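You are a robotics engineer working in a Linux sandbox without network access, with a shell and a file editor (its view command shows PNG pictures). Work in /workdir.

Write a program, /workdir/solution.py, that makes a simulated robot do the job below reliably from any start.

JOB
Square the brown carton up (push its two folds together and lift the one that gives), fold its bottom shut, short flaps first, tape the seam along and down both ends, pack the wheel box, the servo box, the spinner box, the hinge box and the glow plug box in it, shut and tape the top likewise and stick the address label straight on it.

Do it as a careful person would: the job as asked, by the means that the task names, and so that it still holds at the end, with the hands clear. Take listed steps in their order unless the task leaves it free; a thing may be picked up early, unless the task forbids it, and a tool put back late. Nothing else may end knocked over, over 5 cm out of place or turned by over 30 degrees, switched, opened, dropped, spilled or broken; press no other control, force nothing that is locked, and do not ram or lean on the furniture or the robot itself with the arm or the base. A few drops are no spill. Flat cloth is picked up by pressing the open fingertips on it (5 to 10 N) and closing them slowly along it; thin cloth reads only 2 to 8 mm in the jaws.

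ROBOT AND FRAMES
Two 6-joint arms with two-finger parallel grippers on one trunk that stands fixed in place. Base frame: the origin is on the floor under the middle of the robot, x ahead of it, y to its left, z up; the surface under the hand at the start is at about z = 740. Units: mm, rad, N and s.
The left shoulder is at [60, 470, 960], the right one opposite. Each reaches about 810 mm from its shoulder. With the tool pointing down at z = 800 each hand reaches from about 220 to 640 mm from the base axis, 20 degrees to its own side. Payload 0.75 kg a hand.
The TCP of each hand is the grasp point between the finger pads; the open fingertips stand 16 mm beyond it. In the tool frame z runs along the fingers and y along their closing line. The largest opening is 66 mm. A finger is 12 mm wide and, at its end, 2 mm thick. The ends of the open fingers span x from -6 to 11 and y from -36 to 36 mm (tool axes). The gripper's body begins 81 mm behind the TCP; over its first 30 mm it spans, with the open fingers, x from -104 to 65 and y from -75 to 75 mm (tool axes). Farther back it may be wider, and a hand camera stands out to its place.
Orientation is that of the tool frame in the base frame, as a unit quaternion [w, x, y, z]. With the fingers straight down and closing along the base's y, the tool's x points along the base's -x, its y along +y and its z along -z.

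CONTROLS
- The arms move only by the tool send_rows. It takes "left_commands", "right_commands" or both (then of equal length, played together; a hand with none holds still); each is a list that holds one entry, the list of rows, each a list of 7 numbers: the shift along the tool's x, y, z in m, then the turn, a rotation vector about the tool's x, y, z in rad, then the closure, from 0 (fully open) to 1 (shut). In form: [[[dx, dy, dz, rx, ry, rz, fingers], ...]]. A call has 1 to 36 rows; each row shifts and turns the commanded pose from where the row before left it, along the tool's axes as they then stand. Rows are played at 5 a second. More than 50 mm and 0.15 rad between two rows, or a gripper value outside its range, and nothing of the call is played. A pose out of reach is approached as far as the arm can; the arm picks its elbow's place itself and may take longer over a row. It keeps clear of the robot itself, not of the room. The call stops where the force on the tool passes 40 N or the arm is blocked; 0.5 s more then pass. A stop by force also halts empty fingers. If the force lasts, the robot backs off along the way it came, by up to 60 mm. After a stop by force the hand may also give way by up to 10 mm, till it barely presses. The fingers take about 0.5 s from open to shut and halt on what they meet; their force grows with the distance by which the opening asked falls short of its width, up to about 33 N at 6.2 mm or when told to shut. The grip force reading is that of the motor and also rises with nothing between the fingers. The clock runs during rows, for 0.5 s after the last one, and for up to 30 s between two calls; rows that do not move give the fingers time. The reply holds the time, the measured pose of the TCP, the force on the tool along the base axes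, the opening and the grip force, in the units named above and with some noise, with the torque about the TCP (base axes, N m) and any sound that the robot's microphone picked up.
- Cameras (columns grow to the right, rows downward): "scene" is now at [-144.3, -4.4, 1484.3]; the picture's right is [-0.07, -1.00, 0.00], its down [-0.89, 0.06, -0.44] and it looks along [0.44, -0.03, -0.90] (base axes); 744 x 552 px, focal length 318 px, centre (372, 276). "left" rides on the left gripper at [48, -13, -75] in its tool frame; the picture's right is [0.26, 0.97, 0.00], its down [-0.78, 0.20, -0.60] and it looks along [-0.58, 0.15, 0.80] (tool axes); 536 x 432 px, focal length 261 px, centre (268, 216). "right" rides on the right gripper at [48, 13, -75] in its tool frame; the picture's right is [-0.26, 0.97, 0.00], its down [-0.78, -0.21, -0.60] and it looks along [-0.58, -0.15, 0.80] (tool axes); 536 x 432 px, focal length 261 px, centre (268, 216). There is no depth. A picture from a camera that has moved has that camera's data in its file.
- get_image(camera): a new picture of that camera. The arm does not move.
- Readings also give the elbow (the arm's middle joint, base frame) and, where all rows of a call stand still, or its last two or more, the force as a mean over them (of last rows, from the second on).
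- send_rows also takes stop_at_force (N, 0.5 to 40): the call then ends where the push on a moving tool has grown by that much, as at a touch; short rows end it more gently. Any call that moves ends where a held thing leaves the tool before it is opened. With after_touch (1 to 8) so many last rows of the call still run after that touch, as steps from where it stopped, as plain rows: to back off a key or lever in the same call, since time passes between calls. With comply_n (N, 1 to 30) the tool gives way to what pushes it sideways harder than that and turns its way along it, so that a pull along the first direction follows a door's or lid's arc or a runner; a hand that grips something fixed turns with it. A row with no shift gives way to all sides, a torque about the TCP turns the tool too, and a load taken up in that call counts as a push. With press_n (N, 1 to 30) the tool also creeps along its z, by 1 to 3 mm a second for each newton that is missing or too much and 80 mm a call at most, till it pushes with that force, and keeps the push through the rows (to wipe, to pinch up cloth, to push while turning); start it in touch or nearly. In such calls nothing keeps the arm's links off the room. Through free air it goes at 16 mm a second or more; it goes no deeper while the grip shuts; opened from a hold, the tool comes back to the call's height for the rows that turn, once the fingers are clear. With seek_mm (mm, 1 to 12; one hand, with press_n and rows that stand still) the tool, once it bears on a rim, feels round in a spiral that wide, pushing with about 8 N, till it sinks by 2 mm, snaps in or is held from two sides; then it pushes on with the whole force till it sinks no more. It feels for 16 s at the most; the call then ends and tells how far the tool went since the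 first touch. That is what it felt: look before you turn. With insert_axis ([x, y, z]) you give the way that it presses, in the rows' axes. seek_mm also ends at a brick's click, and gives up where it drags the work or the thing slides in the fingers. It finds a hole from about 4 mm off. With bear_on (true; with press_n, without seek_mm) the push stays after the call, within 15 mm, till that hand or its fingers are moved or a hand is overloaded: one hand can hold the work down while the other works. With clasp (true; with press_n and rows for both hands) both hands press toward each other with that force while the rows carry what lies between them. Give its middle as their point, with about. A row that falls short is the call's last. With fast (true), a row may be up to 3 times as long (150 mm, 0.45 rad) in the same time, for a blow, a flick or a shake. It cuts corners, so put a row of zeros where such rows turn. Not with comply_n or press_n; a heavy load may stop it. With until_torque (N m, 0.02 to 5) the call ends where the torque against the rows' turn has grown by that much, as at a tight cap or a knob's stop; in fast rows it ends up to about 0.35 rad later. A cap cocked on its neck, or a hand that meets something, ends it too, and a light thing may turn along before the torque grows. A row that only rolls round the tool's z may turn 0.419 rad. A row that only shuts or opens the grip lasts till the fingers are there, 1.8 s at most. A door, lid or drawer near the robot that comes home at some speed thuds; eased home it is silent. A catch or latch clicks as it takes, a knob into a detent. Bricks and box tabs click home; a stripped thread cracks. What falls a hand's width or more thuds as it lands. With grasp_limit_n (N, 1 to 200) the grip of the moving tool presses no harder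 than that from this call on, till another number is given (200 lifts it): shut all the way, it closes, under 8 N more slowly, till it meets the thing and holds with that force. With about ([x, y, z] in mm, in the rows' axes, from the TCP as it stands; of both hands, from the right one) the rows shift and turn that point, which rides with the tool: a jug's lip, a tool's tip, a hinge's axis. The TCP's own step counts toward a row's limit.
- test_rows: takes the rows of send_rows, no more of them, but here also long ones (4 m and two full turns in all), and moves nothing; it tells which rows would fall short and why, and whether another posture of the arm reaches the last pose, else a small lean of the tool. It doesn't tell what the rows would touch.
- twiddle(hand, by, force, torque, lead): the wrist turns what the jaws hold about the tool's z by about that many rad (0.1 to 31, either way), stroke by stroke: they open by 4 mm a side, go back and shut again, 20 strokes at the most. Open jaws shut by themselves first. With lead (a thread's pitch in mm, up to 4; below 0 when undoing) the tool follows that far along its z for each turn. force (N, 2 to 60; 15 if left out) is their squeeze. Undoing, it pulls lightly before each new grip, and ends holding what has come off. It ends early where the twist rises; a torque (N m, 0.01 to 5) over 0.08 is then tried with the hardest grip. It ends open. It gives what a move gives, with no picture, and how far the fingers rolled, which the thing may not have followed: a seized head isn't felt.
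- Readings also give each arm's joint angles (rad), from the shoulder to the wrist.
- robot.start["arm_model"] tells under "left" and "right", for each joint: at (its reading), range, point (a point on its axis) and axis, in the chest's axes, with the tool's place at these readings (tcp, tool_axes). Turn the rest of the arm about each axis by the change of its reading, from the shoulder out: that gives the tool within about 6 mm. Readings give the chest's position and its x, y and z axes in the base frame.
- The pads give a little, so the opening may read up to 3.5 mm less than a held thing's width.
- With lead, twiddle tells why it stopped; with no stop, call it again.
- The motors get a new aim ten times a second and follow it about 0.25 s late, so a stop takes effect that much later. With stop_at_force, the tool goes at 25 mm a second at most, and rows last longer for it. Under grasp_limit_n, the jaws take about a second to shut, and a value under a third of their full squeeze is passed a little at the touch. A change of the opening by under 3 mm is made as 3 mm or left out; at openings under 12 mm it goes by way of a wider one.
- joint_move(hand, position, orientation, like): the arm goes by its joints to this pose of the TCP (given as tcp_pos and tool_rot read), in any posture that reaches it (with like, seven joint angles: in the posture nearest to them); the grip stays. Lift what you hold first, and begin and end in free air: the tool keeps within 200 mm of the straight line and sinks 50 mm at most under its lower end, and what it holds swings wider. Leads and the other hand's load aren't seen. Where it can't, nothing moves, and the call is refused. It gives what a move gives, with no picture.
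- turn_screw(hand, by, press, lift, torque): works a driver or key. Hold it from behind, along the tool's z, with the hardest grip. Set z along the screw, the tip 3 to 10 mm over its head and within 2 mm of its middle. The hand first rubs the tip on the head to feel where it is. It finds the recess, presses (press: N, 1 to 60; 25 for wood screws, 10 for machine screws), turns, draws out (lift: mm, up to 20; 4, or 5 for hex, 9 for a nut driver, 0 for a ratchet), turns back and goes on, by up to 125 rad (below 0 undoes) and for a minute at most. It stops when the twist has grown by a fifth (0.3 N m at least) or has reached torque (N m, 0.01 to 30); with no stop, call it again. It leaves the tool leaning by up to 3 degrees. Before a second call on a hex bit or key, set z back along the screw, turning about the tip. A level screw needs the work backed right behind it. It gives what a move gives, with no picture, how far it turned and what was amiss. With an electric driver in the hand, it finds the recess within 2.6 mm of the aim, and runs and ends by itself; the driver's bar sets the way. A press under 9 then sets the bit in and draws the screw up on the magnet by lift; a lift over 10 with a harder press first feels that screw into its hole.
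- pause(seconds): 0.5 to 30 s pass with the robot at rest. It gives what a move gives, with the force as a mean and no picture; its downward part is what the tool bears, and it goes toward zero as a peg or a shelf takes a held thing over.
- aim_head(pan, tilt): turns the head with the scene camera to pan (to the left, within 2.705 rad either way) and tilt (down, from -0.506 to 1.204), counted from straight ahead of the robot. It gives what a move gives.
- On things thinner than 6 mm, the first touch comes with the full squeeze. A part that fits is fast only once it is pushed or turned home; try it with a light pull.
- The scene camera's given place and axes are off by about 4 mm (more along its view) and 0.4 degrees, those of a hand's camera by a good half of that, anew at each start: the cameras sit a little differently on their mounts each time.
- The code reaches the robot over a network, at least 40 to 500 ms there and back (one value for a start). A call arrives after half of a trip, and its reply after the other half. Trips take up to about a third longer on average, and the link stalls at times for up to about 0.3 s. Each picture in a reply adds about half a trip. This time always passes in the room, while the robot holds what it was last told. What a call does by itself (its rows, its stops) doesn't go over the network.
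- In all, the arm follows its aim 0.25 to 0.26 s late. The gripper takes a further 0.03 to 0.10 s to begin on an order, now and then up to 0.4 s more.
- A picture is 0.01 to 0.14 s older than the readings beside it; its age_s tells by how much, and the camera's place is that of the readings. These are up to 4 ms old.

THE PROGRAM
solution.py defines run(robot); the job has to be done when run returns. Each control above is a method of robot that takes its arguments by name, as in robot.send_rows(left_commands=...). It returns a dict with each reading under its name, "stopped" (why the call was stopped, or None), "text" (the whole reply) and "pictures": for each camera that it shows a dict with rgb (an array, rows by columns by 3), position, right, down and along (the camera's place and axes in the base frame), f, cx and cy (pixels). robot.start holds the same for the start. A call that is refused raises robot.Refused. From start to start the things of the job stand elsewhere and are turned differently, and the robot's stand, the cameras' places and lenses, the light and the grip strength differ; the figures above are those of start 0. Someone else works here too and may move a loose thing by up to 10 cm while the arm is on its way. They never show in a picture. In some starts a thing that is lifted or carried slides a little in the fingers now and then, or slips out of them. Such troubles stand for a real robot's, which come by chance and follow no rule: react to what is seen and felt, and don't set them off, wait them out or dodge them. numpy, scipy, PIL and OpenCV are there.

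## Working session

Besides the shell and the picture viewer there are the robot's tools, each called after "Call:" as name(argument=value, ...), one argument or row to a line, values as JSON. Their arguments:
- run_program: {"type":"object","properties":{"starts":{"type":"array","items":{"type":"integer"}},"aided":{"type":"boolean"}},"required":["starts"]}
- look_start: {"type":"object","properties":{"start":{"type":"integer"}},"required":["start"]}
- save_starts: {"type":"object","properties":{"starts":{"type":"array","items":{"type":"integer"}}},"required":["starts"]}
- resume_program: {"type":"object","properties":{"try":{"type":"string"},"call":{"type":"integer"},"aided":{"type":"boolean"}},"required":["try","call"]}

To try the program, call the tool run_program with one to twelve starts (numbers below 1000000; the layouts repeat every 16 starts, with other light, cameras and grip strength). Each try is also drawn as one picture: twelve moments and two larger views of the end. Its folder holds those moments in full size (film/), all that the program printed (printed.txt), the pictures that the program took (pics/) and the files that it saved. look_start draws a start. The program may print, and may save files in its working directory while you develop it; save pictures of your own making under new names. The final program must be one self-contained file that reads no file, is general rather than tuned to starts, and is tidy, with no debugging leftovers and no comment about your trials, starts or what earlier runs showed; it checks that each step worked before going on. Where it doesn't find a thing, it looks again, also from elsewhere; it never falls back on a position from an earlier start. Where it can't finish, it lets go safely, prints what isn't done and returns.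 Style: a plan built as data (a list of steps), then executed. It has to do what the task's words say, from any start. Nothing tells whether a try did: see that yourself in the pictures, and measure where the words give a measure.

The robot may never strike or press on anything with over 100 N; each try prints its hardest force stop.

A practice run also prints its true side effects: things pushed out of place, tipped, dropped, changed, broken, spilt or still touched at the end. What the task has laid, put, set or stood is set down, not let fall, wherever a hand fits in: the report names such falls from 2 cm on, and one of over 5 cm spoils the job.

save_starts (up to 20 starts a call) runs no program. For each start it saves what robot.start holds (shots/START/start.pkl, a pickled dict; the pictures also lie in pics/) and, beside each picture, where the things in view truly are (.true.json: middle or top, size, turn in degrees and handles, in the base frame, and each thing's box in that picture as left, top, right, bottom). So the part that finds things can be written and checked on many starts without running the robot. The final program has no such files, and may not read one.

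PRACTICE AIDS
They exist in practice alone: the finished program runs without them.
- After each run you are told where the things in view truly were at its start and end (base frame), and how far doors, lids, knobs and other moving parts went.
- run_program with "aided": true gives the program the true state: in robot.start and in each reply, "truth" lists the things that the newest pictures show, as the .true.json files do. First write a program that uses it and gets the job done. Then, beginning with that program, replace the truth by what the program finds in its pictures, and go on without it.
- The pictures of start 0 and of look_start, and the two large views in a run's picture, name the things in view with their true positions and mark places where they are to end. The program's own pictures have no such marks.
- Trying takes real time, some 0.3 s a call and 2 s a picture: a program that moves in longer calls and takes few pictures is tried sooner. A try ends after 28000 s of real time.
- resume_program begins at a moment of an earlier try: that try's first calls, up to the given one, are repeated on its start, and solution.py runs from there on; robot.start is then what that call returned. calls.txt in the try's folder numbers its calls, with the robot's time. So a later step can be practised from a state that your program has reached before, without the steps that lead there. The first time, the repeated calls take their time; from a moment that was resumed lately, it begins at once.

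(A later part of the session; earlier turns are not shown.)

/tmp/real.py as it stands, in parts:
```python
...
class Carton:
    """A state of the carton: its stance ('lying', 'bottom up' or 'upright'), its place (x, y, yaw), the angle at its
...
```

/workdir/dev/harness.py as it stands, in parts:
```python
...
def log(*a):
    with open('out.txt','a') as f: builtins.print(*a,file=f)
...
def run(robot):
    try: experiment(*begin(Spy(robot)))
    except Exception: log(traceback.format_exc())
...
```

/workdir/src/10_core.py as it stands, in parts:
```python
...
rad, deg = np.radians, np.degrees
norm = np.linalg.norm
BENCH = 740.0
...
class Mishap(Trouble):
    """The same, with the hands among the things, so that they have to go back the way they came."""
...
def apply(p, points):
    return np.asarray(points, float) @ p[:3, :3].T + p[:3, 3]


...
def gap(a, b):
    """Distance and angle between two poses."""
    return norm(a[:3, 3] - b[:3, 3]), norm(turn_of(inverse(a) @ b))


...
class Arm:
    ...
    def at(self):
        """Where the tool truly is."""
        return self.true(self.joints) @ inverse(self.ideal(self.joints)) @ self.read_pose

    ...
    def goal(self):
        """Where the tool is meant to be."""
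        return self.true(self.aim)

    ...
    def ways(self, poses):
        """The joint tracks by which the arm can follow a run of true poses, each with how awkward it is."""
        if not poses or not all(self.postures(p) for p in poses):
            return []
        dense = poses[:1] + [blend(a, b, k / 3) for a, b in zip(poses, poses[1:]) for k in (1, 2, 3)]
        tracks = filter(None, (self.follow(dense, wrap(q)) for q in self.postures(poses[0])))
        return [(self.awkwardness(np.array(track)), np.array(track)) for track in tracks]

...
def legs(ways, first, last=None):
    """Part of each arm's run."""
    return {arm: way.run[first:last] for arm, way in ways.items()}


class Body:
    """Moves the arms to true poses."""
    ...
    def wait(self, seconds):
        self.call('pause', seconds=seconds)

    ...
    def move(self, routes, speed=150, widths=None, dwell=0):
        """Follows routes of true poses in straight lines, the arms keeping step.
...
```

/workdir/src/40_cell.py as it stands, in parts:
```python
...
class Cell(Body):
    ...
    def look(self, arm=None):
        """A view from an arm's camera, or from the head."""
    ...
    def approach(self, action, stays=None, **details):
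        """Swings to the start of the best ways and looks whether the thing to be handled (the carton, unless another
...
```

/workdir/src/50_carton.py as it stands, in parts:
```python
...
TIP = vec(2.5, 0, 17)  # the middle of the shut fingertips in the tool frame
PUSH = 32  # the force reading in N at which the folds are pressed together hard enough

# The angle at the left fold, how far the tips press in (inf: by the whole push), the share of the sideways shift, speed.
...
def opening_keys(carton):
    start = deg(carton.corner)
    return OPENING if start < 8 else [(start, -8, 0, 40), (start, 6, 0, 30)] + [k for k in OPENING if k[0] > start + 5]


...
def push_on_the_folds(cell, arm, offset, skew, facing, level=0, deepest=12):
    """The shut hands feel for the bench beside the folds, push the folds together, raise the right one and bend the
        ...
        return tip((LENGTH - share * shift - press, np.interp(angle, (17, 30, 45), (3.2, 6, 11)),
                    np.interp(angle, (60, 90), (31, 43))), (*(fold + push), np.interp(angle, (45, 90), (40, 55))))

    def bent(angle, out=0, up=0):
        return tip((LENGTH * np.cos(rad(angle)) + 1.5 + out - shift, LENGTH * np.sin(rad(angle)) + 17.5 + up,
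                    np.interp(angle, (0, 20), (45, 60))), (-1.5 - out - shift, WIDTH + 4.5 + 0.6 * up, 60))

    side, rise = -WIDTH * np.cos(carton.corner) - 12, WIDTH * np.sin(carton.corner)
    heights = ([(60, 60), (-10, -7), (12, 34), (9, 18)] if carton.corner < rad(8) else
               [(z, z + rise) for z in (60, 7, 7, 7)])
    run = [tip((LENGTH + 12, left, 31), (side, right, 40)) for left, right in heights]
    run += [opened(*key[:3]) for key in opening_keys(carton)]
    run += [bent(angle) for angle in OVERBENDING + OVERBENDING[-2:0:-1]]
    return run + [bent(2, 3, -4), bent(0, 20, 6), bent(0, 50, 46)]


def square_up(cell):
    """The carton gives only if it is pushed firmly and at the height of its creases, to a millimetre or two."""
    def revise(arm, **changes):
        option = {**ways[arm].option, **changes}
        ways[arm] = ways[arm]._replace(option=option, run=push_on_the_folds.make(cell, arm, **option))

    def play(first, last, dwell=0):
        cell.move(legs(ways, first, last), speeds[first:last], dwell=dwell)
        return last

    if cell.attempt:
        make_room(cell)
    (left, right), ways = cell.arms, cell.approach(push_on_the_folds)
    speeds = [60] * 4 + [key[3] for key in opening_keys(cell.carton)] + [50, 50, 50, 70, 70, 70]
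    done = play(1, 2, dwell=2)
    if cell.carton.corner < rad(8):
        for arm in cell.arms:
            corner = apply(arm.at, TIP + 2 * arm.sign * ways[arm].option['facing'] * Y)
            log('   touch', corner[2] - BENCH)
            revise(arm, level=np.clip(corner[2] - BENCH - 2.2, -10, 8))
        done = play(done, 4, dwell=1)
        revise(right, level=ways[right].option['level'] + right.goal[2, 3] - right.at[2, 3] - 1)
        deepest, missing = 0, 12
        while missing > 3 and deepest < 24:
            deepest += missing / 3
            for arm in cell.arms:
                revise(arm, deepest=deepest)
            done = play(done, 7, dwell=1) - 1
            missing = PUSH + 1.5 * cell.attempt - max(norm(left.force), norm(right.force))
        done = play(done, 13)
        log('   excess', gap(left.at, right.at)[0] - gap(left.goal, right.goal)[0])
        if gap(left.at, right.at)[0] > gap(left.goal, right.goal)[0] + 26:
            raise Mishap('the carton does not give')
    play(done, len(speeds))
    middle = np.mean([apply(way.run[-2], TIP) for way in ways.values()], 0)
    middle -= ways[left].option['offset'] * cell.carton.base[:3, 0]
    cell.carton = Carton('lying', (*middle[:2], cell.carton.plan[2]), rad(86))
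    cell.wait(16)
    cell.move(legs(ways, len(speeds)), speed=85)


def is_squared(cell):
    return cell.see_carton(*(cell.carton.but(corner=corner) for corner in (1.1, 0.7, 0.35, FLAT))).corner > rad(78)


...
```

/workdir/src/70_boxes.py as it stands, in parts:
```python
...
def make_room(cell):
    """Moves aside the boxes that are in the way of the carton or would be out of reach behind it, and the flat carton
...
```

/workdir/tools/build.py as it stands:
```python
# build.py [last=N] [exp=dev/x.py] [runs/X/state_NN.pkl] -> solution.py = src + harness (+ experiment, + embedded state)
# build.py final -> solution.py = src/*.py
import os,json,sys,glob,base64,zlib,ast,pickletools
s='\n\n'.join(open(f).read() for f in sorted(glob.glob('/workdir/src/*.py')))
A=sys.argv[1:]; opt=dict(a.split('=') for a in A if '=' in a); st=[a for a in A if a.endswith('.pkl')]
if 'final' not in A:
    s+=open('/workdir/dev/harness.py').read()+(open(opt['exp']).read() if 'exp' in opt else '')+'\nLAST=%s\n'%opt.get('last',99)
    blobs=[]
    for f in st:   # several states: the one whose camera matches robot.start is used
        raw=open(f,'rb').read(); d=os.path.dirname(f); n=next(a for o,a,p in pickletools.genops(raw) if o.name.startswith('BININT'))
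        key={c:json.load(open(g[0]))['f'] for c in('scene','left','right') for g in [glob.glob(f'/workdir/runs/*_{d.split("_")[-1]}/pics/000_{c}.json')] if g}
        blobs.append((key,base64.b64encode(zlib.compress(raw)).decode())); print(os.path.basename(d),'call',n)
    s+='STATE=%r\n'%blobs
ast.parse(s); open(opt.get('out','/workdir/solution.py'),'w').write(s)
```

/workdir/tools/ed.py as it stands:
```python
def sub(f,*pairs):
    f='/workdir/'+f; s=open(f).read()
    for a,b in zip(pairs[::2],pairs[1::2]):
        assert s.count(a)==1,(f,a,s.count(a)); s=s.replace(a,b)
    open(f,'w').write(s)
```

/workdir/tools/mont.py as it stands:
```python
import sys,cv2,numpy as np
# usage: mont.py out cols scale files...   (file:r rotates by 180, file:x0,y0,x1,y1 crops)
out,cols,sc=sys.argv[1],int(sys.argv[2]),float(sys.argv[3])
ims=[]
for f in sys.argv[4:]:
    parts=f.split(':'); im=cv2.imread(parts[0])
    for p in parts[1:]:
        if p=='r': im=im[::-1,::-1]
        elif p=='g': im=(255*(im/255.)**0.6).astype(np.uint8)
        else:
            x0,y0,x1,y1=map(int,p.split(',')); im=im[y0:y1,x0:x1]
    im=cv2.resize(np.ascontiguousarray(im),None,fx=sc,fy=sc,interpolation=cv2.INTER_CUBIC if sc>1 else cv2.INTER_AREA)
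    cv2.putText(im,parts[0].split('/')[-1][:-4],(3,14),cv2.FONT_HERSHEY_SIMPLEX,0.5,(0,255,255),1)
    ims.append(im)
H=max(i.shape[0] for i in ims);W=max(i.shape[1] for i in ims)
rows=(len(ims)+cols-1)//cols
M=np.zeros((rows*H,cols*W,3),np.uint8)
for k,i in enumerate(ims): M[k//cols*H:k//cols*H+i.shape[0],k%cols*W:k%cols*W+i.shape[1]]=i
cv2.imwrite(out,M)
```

View /workdir/v/a.png

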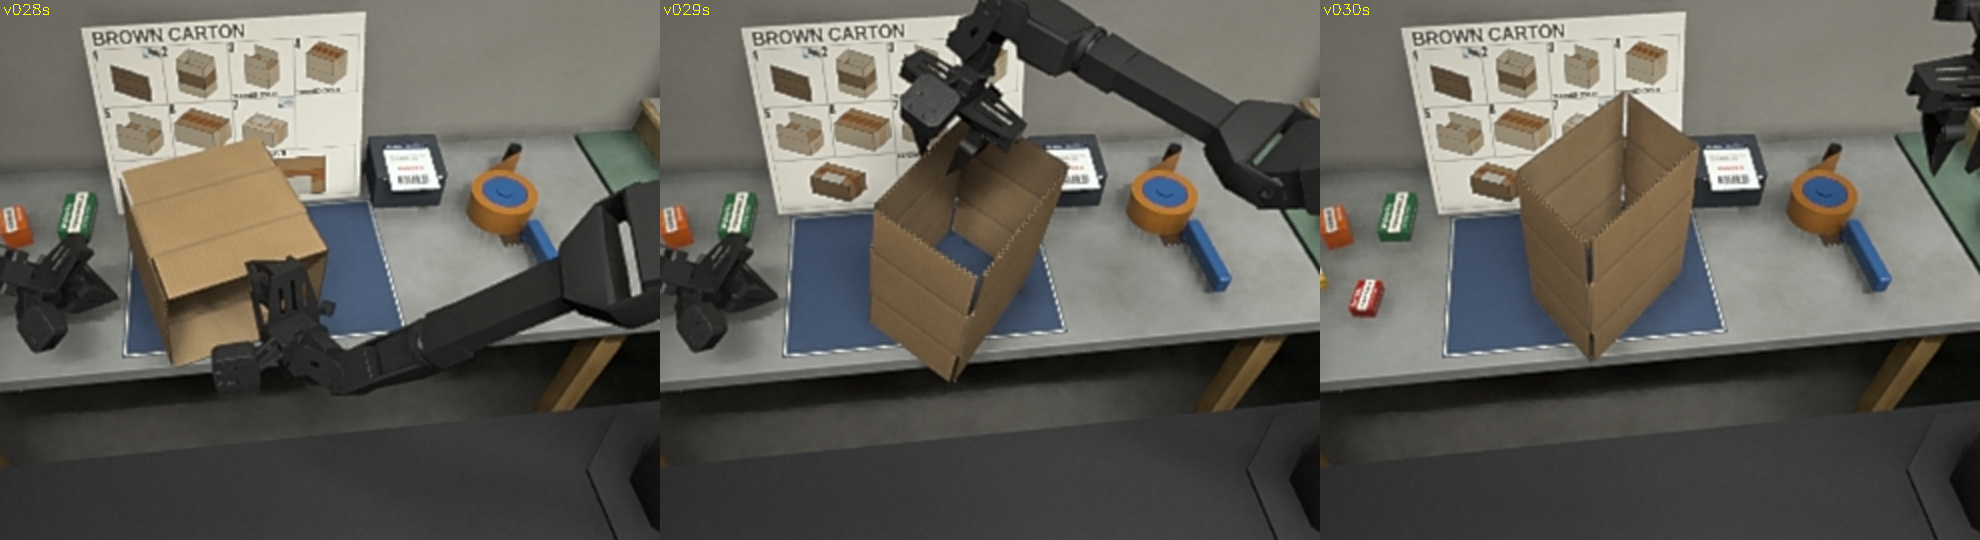

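```bash
cd /workdir; for d in runs/096_start* runs/093_start*; do awk -v d=$(basename $d) '/^== 3/{f=1} /^== 4/{f=0} f&&/^    m/{last=$0} f&&/   touch/{if(!(n++%2)) {a=$2; l=last} else print d, sprintf("%.1f %.1f",a,$2), l}' $d/out.txt; done | sed 's/  */ /g; s/w0.0 g[0-9]*//g' | cut -c1-200; M=1 W=220 tools/brief 96 88 3 4 | head -8; M=1 W=220 tools/brief 96 85 3 4 | head -30
```

```text
096_start80 -2.8 -2.5 m 57 87s l[301 -20 746] e[ 1.5 -2.8 7.2] 0.8 F[-6 12 13]  r[ 308 -430 747] e[ 1.2 -2.5 4.5] 0.5 F[-10 -2 23] 
096_start83 -3.6 -2.0 m 54 99s l[434 164 746] e[ 1.4 -2.3 6.4] 0.6 F[-8 10 15]  r[ 431 -246 747] e[0.9 1.2 5. ] 0.8 F[-14 -10 19] 
096_start84 -4.2 -1.7 m 81 146s l[430 152 746] e[-0.9 -1.2 5.8] 0.7 F[-14 11 18]  r[ 443 -257 747] e[1.6 1.7 5.2] 1.0 F[-13 -6 16] 
096_start85 -3.9 -2.3 m 63 96s l[314 22 746] e[ 0.3 -0.8 6.1] 0.4 F[-9 16 15]  r[ 354 -386 747] e[ 3.4 -1.4 4.6] 1.1 F[-14 -2 24] 
096_start86 -4.0 -1.6 m 85 136s l[353 -14 746] e[-0.2 -2. 6. ] 0.4 F[-7 12 12]  r[ 483 -402 747] e[ 2.2 -1. 5.4] 0.3 F[-16 -1 15] 
096_start87 -3.7 -2.2 m 42 64s l[401 164 746] e[ 1.3 -1. 6.2] 1.1 F[-12 11 17]  r[ 398 -246 747] e[1.4 1.5 4.8] 0.8 F[-12 -8 18] 
096_start88 -3.2 -2.2 m 84 150s l[327 252 746] e[ 1.8 -0.8 6.7] 1.4 F[-17 17 30]  r[ 377 -154 747] e[2.5 0.8 4.7] 0.9 F[ -9 -10 14] 
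096_start89 -4.6 -2.5 m 52 81s l[372 180 746] e[ 0.3 -2.3 5.3] 0.9 F[-8 10 15]  r[ 365 -230 747] e[1.6 1.2 4.4] 1.1 F[-11 -9 18] 
096_start90 -2.9 -0.5 m 74 128s l[479 90 746] e[4.9 1.6 7.1] 0.7 F[-12 12 16]  r[ 495 -319 747] e[1.5 0.8 6.4] 0.7 F[-16 -3 16] 
096_start90 -3.1 -0.8 m 101 203s l[464 77 746] e[ 0.5 -3. 6.8] 0.4 F[-11 10 13]  r[ 493 -332 747] e[ 1.3 -0.2 6. ] 1.1 F[-16 -4 20] 
096_start92 -4.8 -2.9 m 63 100s l[482 133 746] e[-1.8 -0.4 5.1] 0.5 F[-14 10 16]  r[ 448 -276 747] e[ 1.6 -0.5 4.1] 0.6 F[-12 -4 13] 
096_start94 -5.0 -1.7 m 42 64s l[413 239 746] e[ 2.1 -1.8 5. ] 1.0 F[-16 11 22]  r[ 517 -158 747] e[-0.2 0. 5.3] 0.5 F[-16 -9 12] 
096_start94 -5.1 -1.7 m 69 126s l[412 246 746] e[ 3. -2.7 4.8] 0.9 F[-14 10 20]  r[ 529 -147 747] e[2.3 0.9 5.3] 0.5 F[-17 -9 14] 
096_start95 -3.2 -2.1 m 54 105s l[450 223 746] e[ 1.6 -1.9 6.8] 0.8 F[-12 7 16]  r[ 449 -188 747] e[1.8 1.8 4.8] 0.9 F[-11 -7 13] 
096_start95 -3.0 -2.1 m 81 166s l[451 186 746] e[-1.6 -1.3 6.9] 0.5 F[-14 10 18]  r[ 461 -224 747] e[1.7 2.9 4.8] 0.8 F[-11 -6 13] 
093_start78 0.0 0.0 m 100 132s l[417 235 746] e[ 2.3 -0.9 4.4] 0.7 F[-15 11 19]  r[ 517 -163 744] e[-0. -0.5 8. ] 0.7 F[-19 -12 18] 
== 3 square the carton up (call 65, 108s, cpu 28)
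 way push_on_the_folds l {facing: 1, skew: 0, offset: -18} cost 6.8 slack 0.32 q5 0.40 q3 2.07 {glow plug box: 12}
 way push_on_the_folds r {facing: 1, skew: -15, offset: -18} cost 5.8 slack 0.61 q5 0.49 q3 1.96 {}
 m 66 117s r[540 -284 947] e[-1.1 -0.6 -1.6] 0.3 F[1 1 1] w0.0 g24
 m 68 124s l[327 252 816] e[1.7 0.7 1.5] 0.9 F[1 0 2] w0.0 g22 r[377 -154 814] e[-0.9 -1.1 -1.8] 0.5 F[-1 0 2] w0.0 g25
 TEXT 70 [stopped in row 8 (left hand): the force on the tool passed its limit at 40 N (the readings are from after the stop); the commanded pose is now the measured one]
 TROUBLE a move was cut short: stopped in row 8 (left hand): the force on the tool passed its limit at 40 N (the readings are from after the stop); the commanded pose is now the measured one
 m 70 126s l[327 252 746] e[1.5 -1.8 8.9] 1.2 F[-1 0 1] w0.0 g0 r[377 -154 747] e[1.3 0.1 5] 0.2 F[1 1 2] w0.0 g24
== 3 square the carton up (call 58, 78s, cpu 14)
 way push_on_the_folds l {facing: 1, skew: -15, offset: -34} cost 7.4 slack 0.49 q5 0.51 q3 1.62 {}
 way push_on_the_folds r {facing: 1, skew: -15, offset: -34} cost 5.4 slack 0.48 q5 0.74 q3 2.36 {}
 m 59 87s l[552 152 1029] e[-1.4 1.2 -1.6] 0.4 F[-5 5 1] w0.0 g22
 m 61 94s l[314 22 816] e[1.3 0.3 -1] 0.1 F[-4 4 2] w0.0 g21 r[354 -386 814] e[1.4 -0.2 0.4] 0.7 F[1 0 4] w0.0 g21
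 m 63 96s l[314 22 746] e[0.3 -0.8 6.1] 0.4 F[-9 16 15] w0.0 g21 r[354 -386 747] e[3.4 -1.4 4.6] 1.1 F[-14 -2 24] w0.0 g21
 touch -3.879325109411866
 touch -2.285846338008355
 m 64 98s l[314 22 759] e[-0.7 0.3 -2.6] 0.3 F[0 1 2] w0.0 g21 r[354 -386 768] e[2.7 -1 -0.4] 0.6 F[-5 0 3] w0.0 g22
 m 65 100s l[316 6 753] e[1.9 5 -0.8] 0.6 F[-8 19 10] w0.0 g22 r[352 -370 760] e[4.8 -8.3 -0.2] 1.3 F[2 -12 1] w0.0 g21
 m 66 101s l[316 3 753] e[2.4 7 -0.8] 0.8 F[-8 22 13] w0.0 g22 r[352 -367 760] e[7.8 -11.4 0.1] 2.0 F[6 -15 -1] w0.0 g21
 m 67 102s l[317 1 753] e[2.6 8.4 -0.8] 1.0 F[-10 27 15] w0.0 g22 r[352 -365 760] e[8.3 -13.5 0.2] 2.5 F[5 -19 -1] w0.0 g21
 m 68 106s l[316 7 761] e[1 6.6 -8.5] 0.9 F[4 -1 -7] w0.0 g20 r[348 -327 858] e[7.2 -5 3.5] 1.6 F[1 -6 -2] w0.0 g21
 excess 15.089490045068487
 m 69 111s l[322 -31 920] e[13.1 13.9 -13.4] 2.3 F[-1 20 -3] w0.0 g22 r[334 -213 900] e[5.6 -9.3 -3.1] 1.5 F[0 -17 2] w0.0 g22
 TEXT 71 [stopped in row 15 (left hand): the force on the tool passed its limit at 45 N (the readings are from after the stop); the commanded pose is now the measured one]
 TROUBLE a move was cut short: stopped in row 15 (left hand): the force on the tool passed its limit at 45 N (the readings are from after the stop); the commanded pose is now the measured one
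 m 71 131s l[309 83 811] e[14.4 -63.2 4.9] 8.1 F[1 0 0] w0.0 g22 r[340 -262 927] e[-5.8 45.9 -30.3] 0.5 F[0 0 0] w0.0 g21
 TEXT 74 [stopped in row 32 (left hand): the force on the tool passed its limit at 43 N (the readings are from after the stop); the commanded pose is now the measured one]
 TROUBLE a move was cut short: stopped in row 32 (left hand): the force on the tool passed its limit at 43 N (the readings are from after the stop); the commanded pose is now the measured one
 m 74 140s l[314 22 816] e[13.9 -6.8 -0.9] 19.7 F[1 -4 0] w0.0 g22 r[354 -386 814] e[-15.1 174.4 90.5] 19.8 F[1 1 3] w0.0 g21
 way push_on_the_folds l {facing: 1, skew: 0, offset: 0} cost 3.2 slack 0.56 q5 0.38 q3 1.76 {}
 way push_on_the_folds r {facing: -1, skew: 0, offset: 0} cost 2.9 slack 0.91 q5 0.96 q3 1.95 {}
 way push_on_the_folds l {facing: 1, skew: 0, offset: 0} cost 3.2 slack 0.56 q5 0.38 q3 1.76 {}
 way push_on_the_folds r {facing: -1, skew: 0, offset: 0} cost 2.9 slack 0.91 q5 0.96 q3 1.95 {}
 m 75 147s l[344 48 816] e[1.9 -1 13.1] 1.6 F[-1 2 6] w0.0 g22 r[378 -221 964] e[1.8 -1.5 2.2] 0.7 F[-1 0 -4] w0.0 g21
 m 77 149s l[452 99 870] e[-0.5 -0.1 7.6] 0.8 F[6 -5 -3] w0.0 g21
 m 79 154s l[330 420 1080] e[-0.6 0.7 2.4] 0.9 F[7 -2 3] w0.0 g21 r[330 -420 1080] e[-0.2 -3.8 2.6] 0.9 F[1 0 -3] w0.0 g21
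 carton lying [440 -54] az -1 corner 89 [-0 1 0 1] sup 0.78
 way push_on_the_folds l {facing: -1, skew: 0, offset: 0} cost 3.8 slack 0.39 q5 0.64 q3 1.35 {}
```

```bash
cd /workdir; cat tools/ed.py; cat dev/x18.py; python3 - <<'E'
exec(open('/workdir/tools/ed.py').read())
sub('src/50_carton.py',
"PUSH = 32  # the force reading in N at which the folds are pressed together hard enough\n",
"PUSH = 30  # the force reading in N at which the folds are pressed together hard enough\nCREASE = 7.8  # how high the right fingertip has to push on its fold\n",
"heights = ([(60, 60), (-10, -7), (12, 34), (9, 18)]", "heights = ([(60, 60), (8, 8), (-8, -6), (12, 34), (9, 18)]",
"[(z, z + rise) for z in (60, 7, 7, 7)])", "[(z, z + rise) for z in (60, 7, 7, 7, 7)])",
)
s=open('src/50_carton.py').read()
a=s.index('def square_up(cell):'); b=s.index('def is_squared')
s=s[:a]+'''def square_up(cell):
    """The carton gives only if it is pushed firmly and at the height of its creases, to a millimetre or two."""
    def revise(arm, **changes):
        option = {**ways[arm].option, **changes}
        ways[arm] = ways[arm]._replace(option=option, run=push_on_the_folds.make(cell, arm, **option))

    def play(first, last, dwell=0):
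        cell.move(legs(ways, first, last), speeds[first:last], dwell=dwell)
        return last

    def height(arm):
        return apply(arm.at, TIP + 2 * arm.sign * ways[arm].option['facing'] * Y)[2] - BENCH

    def held_apart():
        return gap(left.at, right.at)[0] - gap(left.goal, right.goal)[0]

    if cell.attempt:
        make_room(cell)
    (left, right), ways = cell.arms, cell.approach(push_on_the_folds)
    speeds = [80, 80, 25, 60, 60] + [key[3] for key in opening_keys(cell.carton)] + [50, 50, 50, 70, 70, 70]
    done = play(1, 3, dwell=2)
    if cell.carton.corner < rad(8):
        floor = {arm: height(arm) for arm in cell.arms}
        for arm in cell.arms:
            log('   touch', floor[arm])
            revise(arm, level=np.clip(floor[arm] - 2.2, -10, 8))
        done = play(done, 5, dwell=1)
        revise(right, level=ways[right].option['level'] + right.goal[2, 3] - right.at[2, 3] - 0.4)
        deepest, missing = 0, 12
        while missing > 3 and deepest < 24:
            deepest += missing / 3
            for arm in cell.arms:
                revise(arm, deepest=deepest)
            done = play(done, 8, dwell=1) - 1
            missing = PUSH + 1.5 * cell.attempt - max(norm(left.force), norm(right.force))
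            low = floor[right] + CREASE - height(right)
            revise(right, level=ways[right].option['level'] + np.clip(0.8 * low, -0.5, 2))
        done = play(done, 14)
        log('   excess', held_apart())
        if held_apart() > 26:
            raise Mishap('the carton does not give')
    play(done, len(speeds))
    middle = np.mean([apply(way.run[-2], TIP) for way in ways.values()], 0)
    middle -= ways[left].option['offset'] * cell.carton.base[:3, 0]
    cell.carton = Carton('lying', (*middle[:2], cell.carton.plan[2]), rad(86))
    cell.wait(16)
    cell.move(legs(ways, len(speeds)), speed=85)


'''+s[b:]
open('src/50_carton.py','w').write(s)
E
cat > dev/x19.py <<'E'
_mv=Body.move
def _m(self,routes,speed=150,widths=None,dwell=0):
    n=max(len(r) if isinstance(r,list) else 1 for r in routes.values())
    if len(routes)<2 or n<7 or (np.size(speed)>1 and speed[-1]!=70): return _mv(self,routes,speed,widths,dwell)
    speed=np.broadcast_to(speed,n)
    for i in range(n):
        _mv(self,{a:r[i] for a,r in routes.items()},speed[i])
        if i>=2: t=self.trail; self.look(); self.look(self.left); self.trail=t
Body.move=_m
def experiment(cell,number):
    cell.robot.step='x'
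    try: square_up(cell)
    except Trouble: pass
E
python3 tools/build.py exp=dev/x19.py runs/096_start85/state_03.pkl
```

```text
def sub(f,*pairs):
    f='/workdir/'+f; s=open(f).read()
    for a,b in zip(pairs[::2],pairs[1::2]):
        assert s.count(a)==1,(f,a,s.count(a)); s=s.replace(a,b)
    open(f,'w').write(s)
# split two-handed multi-key moves into single keys, with a look after each
_mv=Body.move
def _m(self,routes,speed=150,widths=None,dwell=0):
    n=max(len(r) if isinstance(r,list) else 1 for r in routes.values())
    if len(routes)<2 or n<2 or widths: return _mv(self,routes,speed,widths,dwell)
    for i,s in enumerate(np.broadcast_to(speed,n)):
        _mv(self,{a:r[i] for a,r in routes.items()},s); t=self.trail; self.look(); self.trail=t
Body.move=_m
TRIES=1
def experiment(cell,number): steps(cell,number,number+1)
096_start85 call 58
```

Call:
resume_program(
  try="096_start85",
  call=58,
  aided=true,
)

```text
start 85: the program ran to its end; ended at 139 s after 50 calls; force stops 0; side effects: none; picture: runs/098_start85/film.png
truly, at the start (base frame, mm): brown carton middle [363.0, -101.0, 742.0], turned -84.0 degrees; wheel box middle [461.0, 102.0, 753.0], turned -90.0 degrees; brown carton inside top [318.0, -105.0, 818.0], turned -84.0 degrees; servo box middle [334.0, 187.0, 755.0], turned 63.0 degrees; spinner box middle [586.0, 213.0, 760.0], turned 110.0 degrees; hinge box middle [451.0, 233.0, 750.0], turned 142.0 degrees; glow plug box middle [338.0, 284.0, 751.0], turned 50.0 degrees; address label middle [497.0, -424.0, 815.0], turned -90.0 degrees; brown carton front bottom flap middle [274.0, -110.0, 742.0], turned to 0.0 degrees (shut 90.0, open 0.0); brown carton left bottom flap middle [275.0, -75.0,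 748.0], turned to 0.0 degrees (shut 90.0, open 0.0); brown carton left wall middle [359.0, -66.0, 748.0], turned to 2.0 degrees (shut 90.0, open 0.0); brown carton back wall middle [378.0, -250.0, 751.0], turned to 178.0 degrees (shut 90.0, open 0.0); brown carton back bottom flap middle [290.0, -259.0, 751.0], turned to 0.0 degrees (shut 90.0, open 0.0); brown carton left top flap middle [444.0, -57.0, 748.0], turned to 0.0 degrees (shut 90.0, open 0.0); brown carton front top flap middle [451.0, -91.0, 742.0], turned to 0.0 degrees (shut 90.0, open 0.0); brown carton back top flap middle [467.0, -240.0, 751.0], turned to 0.0 degrees (shut 90.0, open 0.0)
truly, at the end (base frame, mm): brown carton middle [360.0, -80.0, 742.0], turned -86.0 degrees; servo box middle [293.0, 371.0, 755.0], turned 84.0 degrees; spinner box middle [586.0, 213.0, 760.0], turned 110.0 degrees; glow plug box middle [338.0, 284.0, 751.0], turned 50.0 degrees; address label middle [497.0, -424.0, 815.0], turned -90.0 degrees; brown carton left wall middle [352.0, 25.0, 819.0], turned to 85.2 degrees (shut 90.0, open 0.0); brown carton left bottom flap middle [267.0, 19.0, 819.0], turned to 0.0 degrees (shut 90.0, open 0.0); brown carton right wall middle [369.0, -198.0, 818.0], turned to 85.2 degrees (shut 90.0, open 0.0); brown carton right bottom flap middle [284.0, -204.0, 818.0], turned to -0.0 degrees (shut 90.0, open 0.0); brown carton left top flap middle [436.0, 32.0, 819.0], turned to 0.0 degrees (shut 90.0, open 0.0); brown carton back wall middle [361.0, -92.0, 895.0], turned to 94.8 degrees (shut 90.0, open 0.0); brown carton back bottom flap middle [272.0, -99.0, 895.0], turned to 0.0 degrees (shut 90.0, open 0.0); brown carton front bottom flap middle [271.0, -87.0, 742.0],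 turned to 0.1 degrees (shut 90.0, open 0.0); brown carton back top flap middle [449.0, -86.0, 895.0], turned to 0.0 degrees (shut 90.0, open 0.0); label feeder middle [523.0, -424.0, 777.0], turned -90.0 degrees; carton leaflet middle [627.0, -115.0, 885.0], turned -90.0 degrees
truly, parts that move: brown carton front bottom flap turns from 90 (shut) to 0 (open) degrees: 0 at the start, 0 to 0.1 on the way, 0.1 at the end; brown carton left bottom flap turns from 90 (shut) to 0 (open) degrees: 0 at the start, 0 to 0 on the way, 0 at the end; brown carton left wall turns from 90 (shut) to 0 (open) degrees: 2 at the start, 2 to 135 on the way, 85.2 at the end; brown carton back wall turns from 90 (shut) to 0 (open) degrees: 178 at the start, 45 to 178 on the way, 94.8 at the end; brown carton back bottom flap turns from 90 (shut) to 0 (open) degrees: 0 at the start, 0 to 0 on the way, 0 at the end; brown carton left top flap turns from 90 (shut) to 0 (open) degrees: 0 at the start, 0 to 0 on the way, 0 at the end; brown carton front top flap turns from 90 (shut) to 0 (open) degrees: 0 at the start, 0 to 0.1 on the way, 0.1 at the end; brown carton back top flap turns from 90 (shut) to 0 (open) degrees: 0 at the start, 0 to 0 on the way, 0 at the end
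```

```bash
cd /workdir; grep -v "look v...l" runs/098_start85/out.txt | sed 's/  */ /g; s/w0.0 g[0-9]*//g; s/[blfr][bt]f=-\?[0-9]* //g' | cut -c1-170; ls runs/098_start85/*.png | tr '\n' ' '
```

```text
 way push_on_the_folds l {'facing': 1, 'skew': -15, 'offset': -34} cost 6.5 slack 0.49 q5 0.51 q3 1.62 {}
 way push_on_the_folds r {'facing': 1, 'skew': -15, 'offset': -34} cost 5.0 slack 0.48 q5 0.74 q3 2.36 {}
 m 59 84s l[ 552 152 1029] e[-1.1 1.7 0.9] 0.7 F[-3 2 1] 
 m 61 90s l[314 22 816] e[ 1.1 0.6 -1.1] 0.4 F[-3 4 0]  r[ 354 -386 814] e[ 1.5 -0.5 1.4] 0.5 F[ 1 -2 3] 
 look v025s 62 bw=178 lw=2 ton[363.0, -101.0, 742.0] -84.0 0 ide[318.0, -105.0, 818.0] -84.0 None
 m 63 93s l[314 22 748] e[ 0.6 -1.7 4.2] 0.7 F[-7 13 13]  r[ 354 -386 748] e[ 3.7 -1.1 4. ] 0.8 F[-12 -4 20] 
 touch -3.747155927842641
 touch -1.937876014233325
 m 64 95s l[314 22 759] e[-2. 1.2 -3.2] 0.5 F[-2 3 4]  r[ 354 -386 768] e[ 3.4 -1.3 -0.1] 0.5 F[-3 0 3] 
 m 65 97s l[316 6 753] e[ 1.7 5.1 -1.1] 0.5 F[-8 20 13]  r[ 352 -370 761] e[ 6.1 -8.2 -0.3] 1.4 F[ 4 -12 0] 
 m 66 98s l[316 5 753] e[ 1.7 6.3 -1.1] 0.8 F[-9 22 13]  r[ 352 -368 760] e[ 6.3 -9.7 -0.1] 1.6 F[ 3 -14 -1] 
 m 67 102s l[316 7 761] e[ 1.1 6.5 -8.3] 1.4 F[ 2 3 -4]  r[ 348 -327 858] e[ 6.2 -5.2 2.5] 1.6 F[ 0 -6 -1] 
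 excess 14.683713504978414
 m 68 103s l[315 15 761] e[ 0. 4.6 -7.9] 1.0 F[ 5 -3 -6]  r[ 343 -292 881] e[ 5.9 -4.3 3.8] 1.3 F[ 6 -4 2] 
 m 69 104s l[314 26 760] e[-0.4 2.7 -6.3] 0.7 F[ 4 -5 -7]  r[ 339 -248 895] e[ 3.6 -2.3 4.7] 1.0 F[ 1 -4 1] 
 m 70 105s l[314 29 759] e[ 1.7 4.1 -3. ] 0.7 F[0 2 1]  r[ 334 -209 899] e[ 6.4 -2.7 4.2] 0.8 F[-3 -8 6] 
 look v026s 71 bw=86 lw=93 ton[363.0, -87.0, 745.0] -84.0 2 ide[319.0, -94.0, 822.0] -84.0 None
 m 73 107s l[314 33 765] e[ 0.6 2.3 -4.2] 0.5 F[ 4 -3 -7]  r[ 334 -213 900] e[ 3.7 -0.6 2.1] 0.4 F[3 1 5] 
 look v028s 74 bw=87 lw=92 ton[361.0, -85.0, 747.0] -85.0 3 ide[317.0, -92.0, 824.0] -85.0 None
 m 76 108s l[315 31 802] e[ 1. 2.7 -4.2] 0.7 F[ 4 -4 -7]  r[ 334 -213 900] e[ 3.5 -0.7 1.9] 0.4 F[0 0 4] 
 look v030s 77 bw=78 lw=101 ton[362.0, -84.0, 766.0] -85.0 13 ide[319.0, -105.0, 841.0] -85.0 None
 m 79 110s l[316 23 837] e[ 0.5 1.4 -4.2] 0.5 F[ 5 -4 -6]  r[ 334 -213 900] e[ 3.2 -0.8 1.7] 0.3 F[0 0 4] 
 look v032s 80 bw=68 lw=111 ton[362.0, -89.0, 784.0] -85.0 23 ide[320.0, -122.0, 855.0] -85.0 None
 m 82 111s l[318 7 872] e[-1.1 0.9 -4.2] 0.4 F[ 0 2 -6]  r[ 334 -213 900] e[ 3.3 -1.4 1.2] 0.2 F[ 0 -1 4] 
 look v034s 83 bw=59 lw=121 rw=121 ton[362.0, -95.0, 802.0] -85.0 33 ide[321.0, -141.0, 866.0] -85.0 None
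 m 85 113s l[320 -15 903] e[-0.6 1. -4.3] 0.5 F[-1 2 -5]  r[ 334 -213 900] e[ 3.1 -1.5 0.6] 0.3 F[0 0 3] 
 look v036s 86 bw=49 lw=130 rw=130 ton[363.0, -105.0, 817.0] -85.0 44 ide[323.0, -161.0, 873.0] -85.0 None
 m 88 114s l[322 -31 920] e[ 1.2 3.2 -6. ] 0.8 F[ 0 6 -4]  r[ 334 -213 900] e[ 3.4 -2.2 0.1] 0.2 F[ 0 -3 3] 
 look v038s 89 bw=45 lw=135 rw=135 ton[364.0, -111.0, 825.0] -87.0 50 ide[323.0, -172.0, 875.0] -87.0 None
 m 92 132s l[320 -15 903] e[2.3 0.9 2.5] 0.5 F[4 0 2]  r[ 334 -213 900] e[ 3.2 -3. -0.6] 0.3 F[-1 -2 5] 
 m 93 133s l[318 7 872] e[5.8 2.5 4.5] 0.7 F[2 6 8]  r[ 334 -213 900] e[ 3.5 -2.9 -0.1] 0.4 F[-1 -2 5] 
 m 94 134s l[316 23 837] e[4.5 3.9 0.7] 0.7 F[1 7 5]  r[ 334 -213 900] e[ 3.6 -2.3 0.7] 0.6 F[ 0 -2 7] 
 look v040s 95 bw=69 lw=110 ton[362.0, -85.0, 787.0] -87.0 24 ide[320.0, -119.0, 857.0] -87.0 None
 m 97 135s l[315 31 802] e[ 3.4 5.4 -3. ] 0.6 F[-4 14 5]  r[ 334 -213 900] e[ 3.7 -2. 1.2] 0.6 F[ 0 -2 8] 
 look v042s 98 bw=79 lw=100 ton[361.0, -81.0, 767.0] -86.0 14 ide[318.0, -102.0, 842.0] -86.0 None
 m 100 136s l[314 36 768] e[ 0.8 2. -2. ] 0.3 F[-5 7 3]  r[ 335 -216 898] e[ 3.5 -0.2 4. ] 0.8 F[1 1 7] 
 look v044s 101 bw=87 lw=92 ton[360.0, -81.0, 751.0] -86.0 5 ide[316.0, -91.0, 828.0] -86.0 None
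 m 103 138s l[312 53 771] e[ 0.1 -0.5 -2.2] 0.1 F[ 4 -5 -5]  r[ 336 -233 904] e[ 1.2 -0.5 -0.5] 0.5 F[ 6 2 -4] 
 look v046s 104 bw=94 lw=85 ton[360.0, -80.0, 742.0] -86.0 0 ide[315.0, -84.0, 818.0] -86.0 None
 m 106 139s l[309 83 811] e[ 1.3 -1.5 -1.9] 0.2 F[ 3 -4 -4]  r[ 340 -262 928] e[ 1.3 -0. 1.1] 0.6 F[ 0 2 -5] 
 look v048s 107 bw=94 lw=85 ton[360.0, -80.0, 742.0] -86.0 0 ide[315.0, -84.0, 818.0] -86.0 None
runs/098_start85/film.png runs/098_start85/v025s.png runs/098_start85/v026s.png runs/098_start85/v027l.png runs/098_start85/v028s.png runs/098_start85/v029l.png runs/098_start85/v030s.png runs/098_start85/v031l.png runs/098_start85/v032s.png runs/098_start85/v033l.png runs/098_start85/v034s.png runs/098_start85/v035l.png runs/098_start85/v036s.png runs/098_start85/v037l.png runs/098_start85/v038s.png runs/098_start85/v039l.png runs/098_start85/v040s.png runs/098_start85/v041l.png runs/098_start85/v042s.png runs/098_start85/v043l.png runs/098_start85/v044s.png runs/098_start85/v045l.png runs/098_start85/v046s.png runs/098_start85/v047l.png runs/098_start85/v048s.png runs/098_start85/v049l.png 
```

```bash
cd /workdir; cat > dev/x19.py <<'E'
_w=Body.wait
def _ww(self,s):
    t=self.trail; self.look(); self.look(self.left); self.look(self.right); self.trail=t; _w(self,s)
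Body.wait=_ww
PUSH=32
def experiment(cell,number):
    cell.robot.step='x'
    try: square_up(cell)
    except Trouble: pass
    cell.look(); cell.look(cell.left)
E
python3 tools/build.py exp=dev/x19.py runs/096_start85/state_03.pkl; ls runs/096_start85/film; cat runs/096_start85/calls.txt | sed -n 66,76p | cut -c1-200
```

```text
096_start85 call 58
00_0s.png
01_38s.png
02_75s.png
03_158s.png
04_243s.png
05_309s.png
06_354s.png
07_389s.png
08_417s.png
09_446s.png
10_469s.png
11_493s.png
66 101.1 s send_rows
67 102.0 s send_rows
68 105.5 s send_rows
69 111.3 s send_rows
70 127.8 s pause
71 131.2 s send_rows
72 132.0 s joint_move
73 132.7 s joint_move
74 139.6 s send_rows
75 146.7 s send_rows
76 146.8 s get_image
```

Call:
resume_program(
  try="096_start85",
  call=58,
  aided=true,
)

```text
start 85: the program ran to its end; ended at 129 s after 18 calls; force stops 1, the hardest at 47 N; side effects: sc carton left is still touched; picture: runs/099_start85/film.png
truly, at the start (base frame, mm): brown carton middle [363.0, -101.0, 742.0], turned -84.0 degrees; wheel box middle [461.0, 102.0, 753.0], turned -90.0 degrees; brown carton inside top [318.0, -105.0, 818.0], turned -84.0 degrees; servo box middle [334.0, 187.0, 755.0], turned 63.0 degrees; spinner box middle [586.0, 213.0, 760.0], turned 110.0 degrees; hinge box middle [451.0, 233.0, 750.0], turned 142.0 degrees; glow plug box middle [338.0, 284.0, 751.0], turned 50.0 degrees; address label middle [497.0, -424.0, 815.0], turned -90.0 degrees; brown carton front bottom flap middle [274.0, -110.0, 742.0], turned to 0.0 degrees (shut 90.0, open 0.0); brown carton left bottom flap middle [275.0, -75.0, 748.0], turned to 0.0 degrees (shut 90.0, open 0.0); brown carton left wall middle [359.0, -66.0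, 748.0], turned to 2.0 degrees (shut 90.0, open 0.0); brown carton back wall middle [378.0, -250.0, 751.0], turned to 178.0 degrees (shut 90.0, open 0.0); brown carton back bottom flap middle [290.0, -259.0, 751.0], turned to 0.0 degrees (shut 90.0, open 0.0); brown carton left top flap middle [444.0, -57.0, 748.0], turned to 0.0 degrees (shut 90.0, open 0.0); brown carton front top flap middle [451.0, -91.0, 742.0], turned to 0.0 degrees (shut 90.0, open 0.0); brown carton back top flap middle [467.0, -240.0, 751.0], turned to 0.0 degrees (shut 90.0, open 0.0)
truly, at the end (base frame, mm): brown carton middle [352.0, -131.0, 742.0], turned -93.0 degrees; servo box middle [293.0, 371.0, 755.0], turned 84.0 degrees; spinner box middle [586.0, 213.0, 760.0], turned 110.0 degrees; hinge box middle [451.0, 233.0, 750.0], turned 142.0 degrees; glow plug box middle [338.0, 284.0, 751.0], turned 50.0 degrees; address label middle [497.0, -424.0, 815.0], turned -90.0 degrees; brown carton left wall middle [360.0, 6.0, 814.0], turned to 110.1 degrees (shut 90.0, open 0.0); brown carton left bottom flap middle [275.0, 11.0, 814.0], turned to -0.0 degrees (shut 90.0, open 0.0); brown carton right wall middle [347.0, -217.0, 815.0], turned to 110.1 degrees (shut 90.0, open 0.0); brown carton right bottom flap middle [263.0, -212.0, 815.0], turned to -0.0 degrees (shut 90.0, open 0.0); brown carton back wall middle [356.0, -80.0, 886.0], turned to 69.9 degrees (shut 90.0, open 0.0); brown carton right top flap middle [432.0, -222.0, 814.0], turned to -0.0 degrees (shut 90.0, open 0.0); brown carton back bottom flap middle [267.0, -75.0, 887.0], turned to 0.0 degrees (shut 90.0, open 0.0); brown carton back top flap middle [444.0, -85.0, 886.0], turned to 0.0 degrees (shut 90.0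, open 0.0); brown carton front bottom flap middle [263.0, -126.0, 743.0], turned to 0.3 degrees (shut 90.0, open 0.0); carton leaflet middle [627.0, -115.0, 885.0], turned -90.0 degrees
truly, parts that move: brown carton front bottom flap turns from 90 (shut) to 0 (open) degrees: 0 at the start, 0 to 0.3 on the way, 0.3 at the end; brown carton left bottom flap turns from 90 (shut) to 0 (open) degrees: 0 at the start, 0 to 0 on the way, -0 at the end; brown carton left wall turns from 90 (shut) to 0 (open) degrees: 2 at the start, 2 to 135 on the way, 110.1 at the end; brown carton back wall turns from 90 (shut) to 0 (open) degrees: 178 at the start, 45 to 178 on the way, 69.9 at the end; brown carton back bottom flap turns from 90 (shut) to 0 (open) degrees: 0 at the start, 0 to 0 on the way, 0 at the end; brown carton left top flap turns from 90 (shut) to 0 (open) degrees: 0 at the start, 0 to 0 on the way, -0 at the end; brown carton front top flap turns from 90 (shut) to 0 (open) degrees: 0 at the start, 0 to 1.4 on the way, 1.4 at the end; brown carton back top flap turns from 90 (shut) to 0 (open) degrees: 0 at the start, 0 to 0 on the way, 0 at the end
```

```bash
cd /workdir; grep -v "look v...l" runs/099_start85/out.txt | sed 's/  */ /g; s/w0.0 g[0-9]*//g; s/[blfr][bt]f=-\?[0-9]* //g' | cut -c1-170; ls runs/099_start85/*.png | tr '\n' ' '
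```

```text
 way push_on_the_folds l {'facing': 1, 'skew': -15, 'offset': -34} cost 6.5 slack 0.49 q5 0.51 q3 1.62 {}
 way push_on_the_folds r {'facing': 1, 'skew': -15, 'offset': -34} cost 5.0 slack 0.48 q5 0.74 q3 2.36 {}
 m 59 84s l[ 552 152 1029] e[-1.1 1.7 0.9] 0.7 F[-3 2 1] 
 m 61 90s l[314 22 816] e[ 1.1 0.6 -1.1] 0.4 F[-3 4 0]  r[ 354 -386 814] e[ 1.5 -0.5 1.4] 0.5 F[ 1 -2 3] 
 look v025s 62 bw=178 lw=2 ide[318.0, -105.0, 818.0] -84.0 None
 m 63 93s l[314 22 748] e[ 0.6 -1.6 4.2] 0.7 F[-8 15 14]  r[ 354 -386 748] e[ 3.7 -1.2 4. ] 0.8 F[-12 -4 20] 
 touch -3.747600091430968
 touch -1.9357317487038017
 m 64 95s l[314 22 759] e[-2. 1.3 -3.2] 0.5 F[-2 3 4]  r[ 354 -386 768] e[ 3.4 -1.3 -0.1] 0.6 F[-3 0 3] 
 m 65 97s l[316 6 753] e[ 1.5 5. -1.1] 0.6 F[-8 20 13]  r[ 352 -370 761] e[ 6.1 -8.2 -0.3] 1.5 F[ 4 -12 0] 
 m 66 98s l[316 4 753] e[ 1.8 6.3 -0.8] 0.8 F[-8 21 11]  r[ 352 -368 760] e[ 6.8 -10.1 -0.1] 1.8 F[ 4 -13 0] 
 m 67 99s l[317 2 753] e[ 2.2 8. -0.7] 0.9 F[-10 26 15]  r[ 352 -365 760] e[ 7.4 -13.1 0.3] 2.2 F[ 3 -18 0] 
 m 68 103s l[316 7 761] e[ 1.4 6. -8.7] 1.1 F[ 5 -2 -8]  r[ 348 -327 858] e[ 7.8 -5.7 2.8] 1.4 F[ 0 -7 0] 
 excess 15.03163712005039
 m 69 108s l[322 -31 920] e[ 13.3 14.1 -14.2] 2.3 F[ 0 20 -4]  r[ 334 -213 900] e[ 4.8 -8.9 -3.3] 1.3 F[ 1 -16 2] 
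 look v026s 70 bw=45 lw=135 rw=135 ton[363.0, -160.0, 788.0] -93.0 24
 look v028r 72 
 TEXT 74 ['stopped in row 15 (left hand): the force on the tool passed its limit at 47 N (the readings are from after the stop); the commanded pose is now the measured on
 TROUBLE a move was cut short: stopped in row 15 (left hand): the force on the tool passed its limit at 47 N (the readings are from after the stop); the commanded pose is
 m 74 129s l[309 83 811] e[ 14.1 -62.2 5.1] 7.8 F[0 1 0]  r[ 340 -262 927] e[ -6.3 45.7 -30.9] 0.5 F[-1 -1 1] 
 look v029s 75 bw=69 lw=110 rw=110 ton[352.0, -132.0, 742.0] -93.0 0
runs/099_start85/film.png runs/099_start85/v025s.png runs/099_start85/v026s.png runs/099_start85/v027l.png runs/099_start85/v028r.png runs/099_start85/v029s.png runs/099_start85/v030l.png 
```

```bash
cd /workdir; python3 tools/mont.py v/a.png 3 1.4 runs/099_start85/v026s.png:220,170,620,470 runs/099_start85/v027l.png:r runs/099_start85/v028r.png:r runs/098_start85/v038s.png:220,170,620,470 runs/098_start85/v039l.png:r runs/099_start85/v029s.png:220,170,620,470
```

```text
(no output)
```

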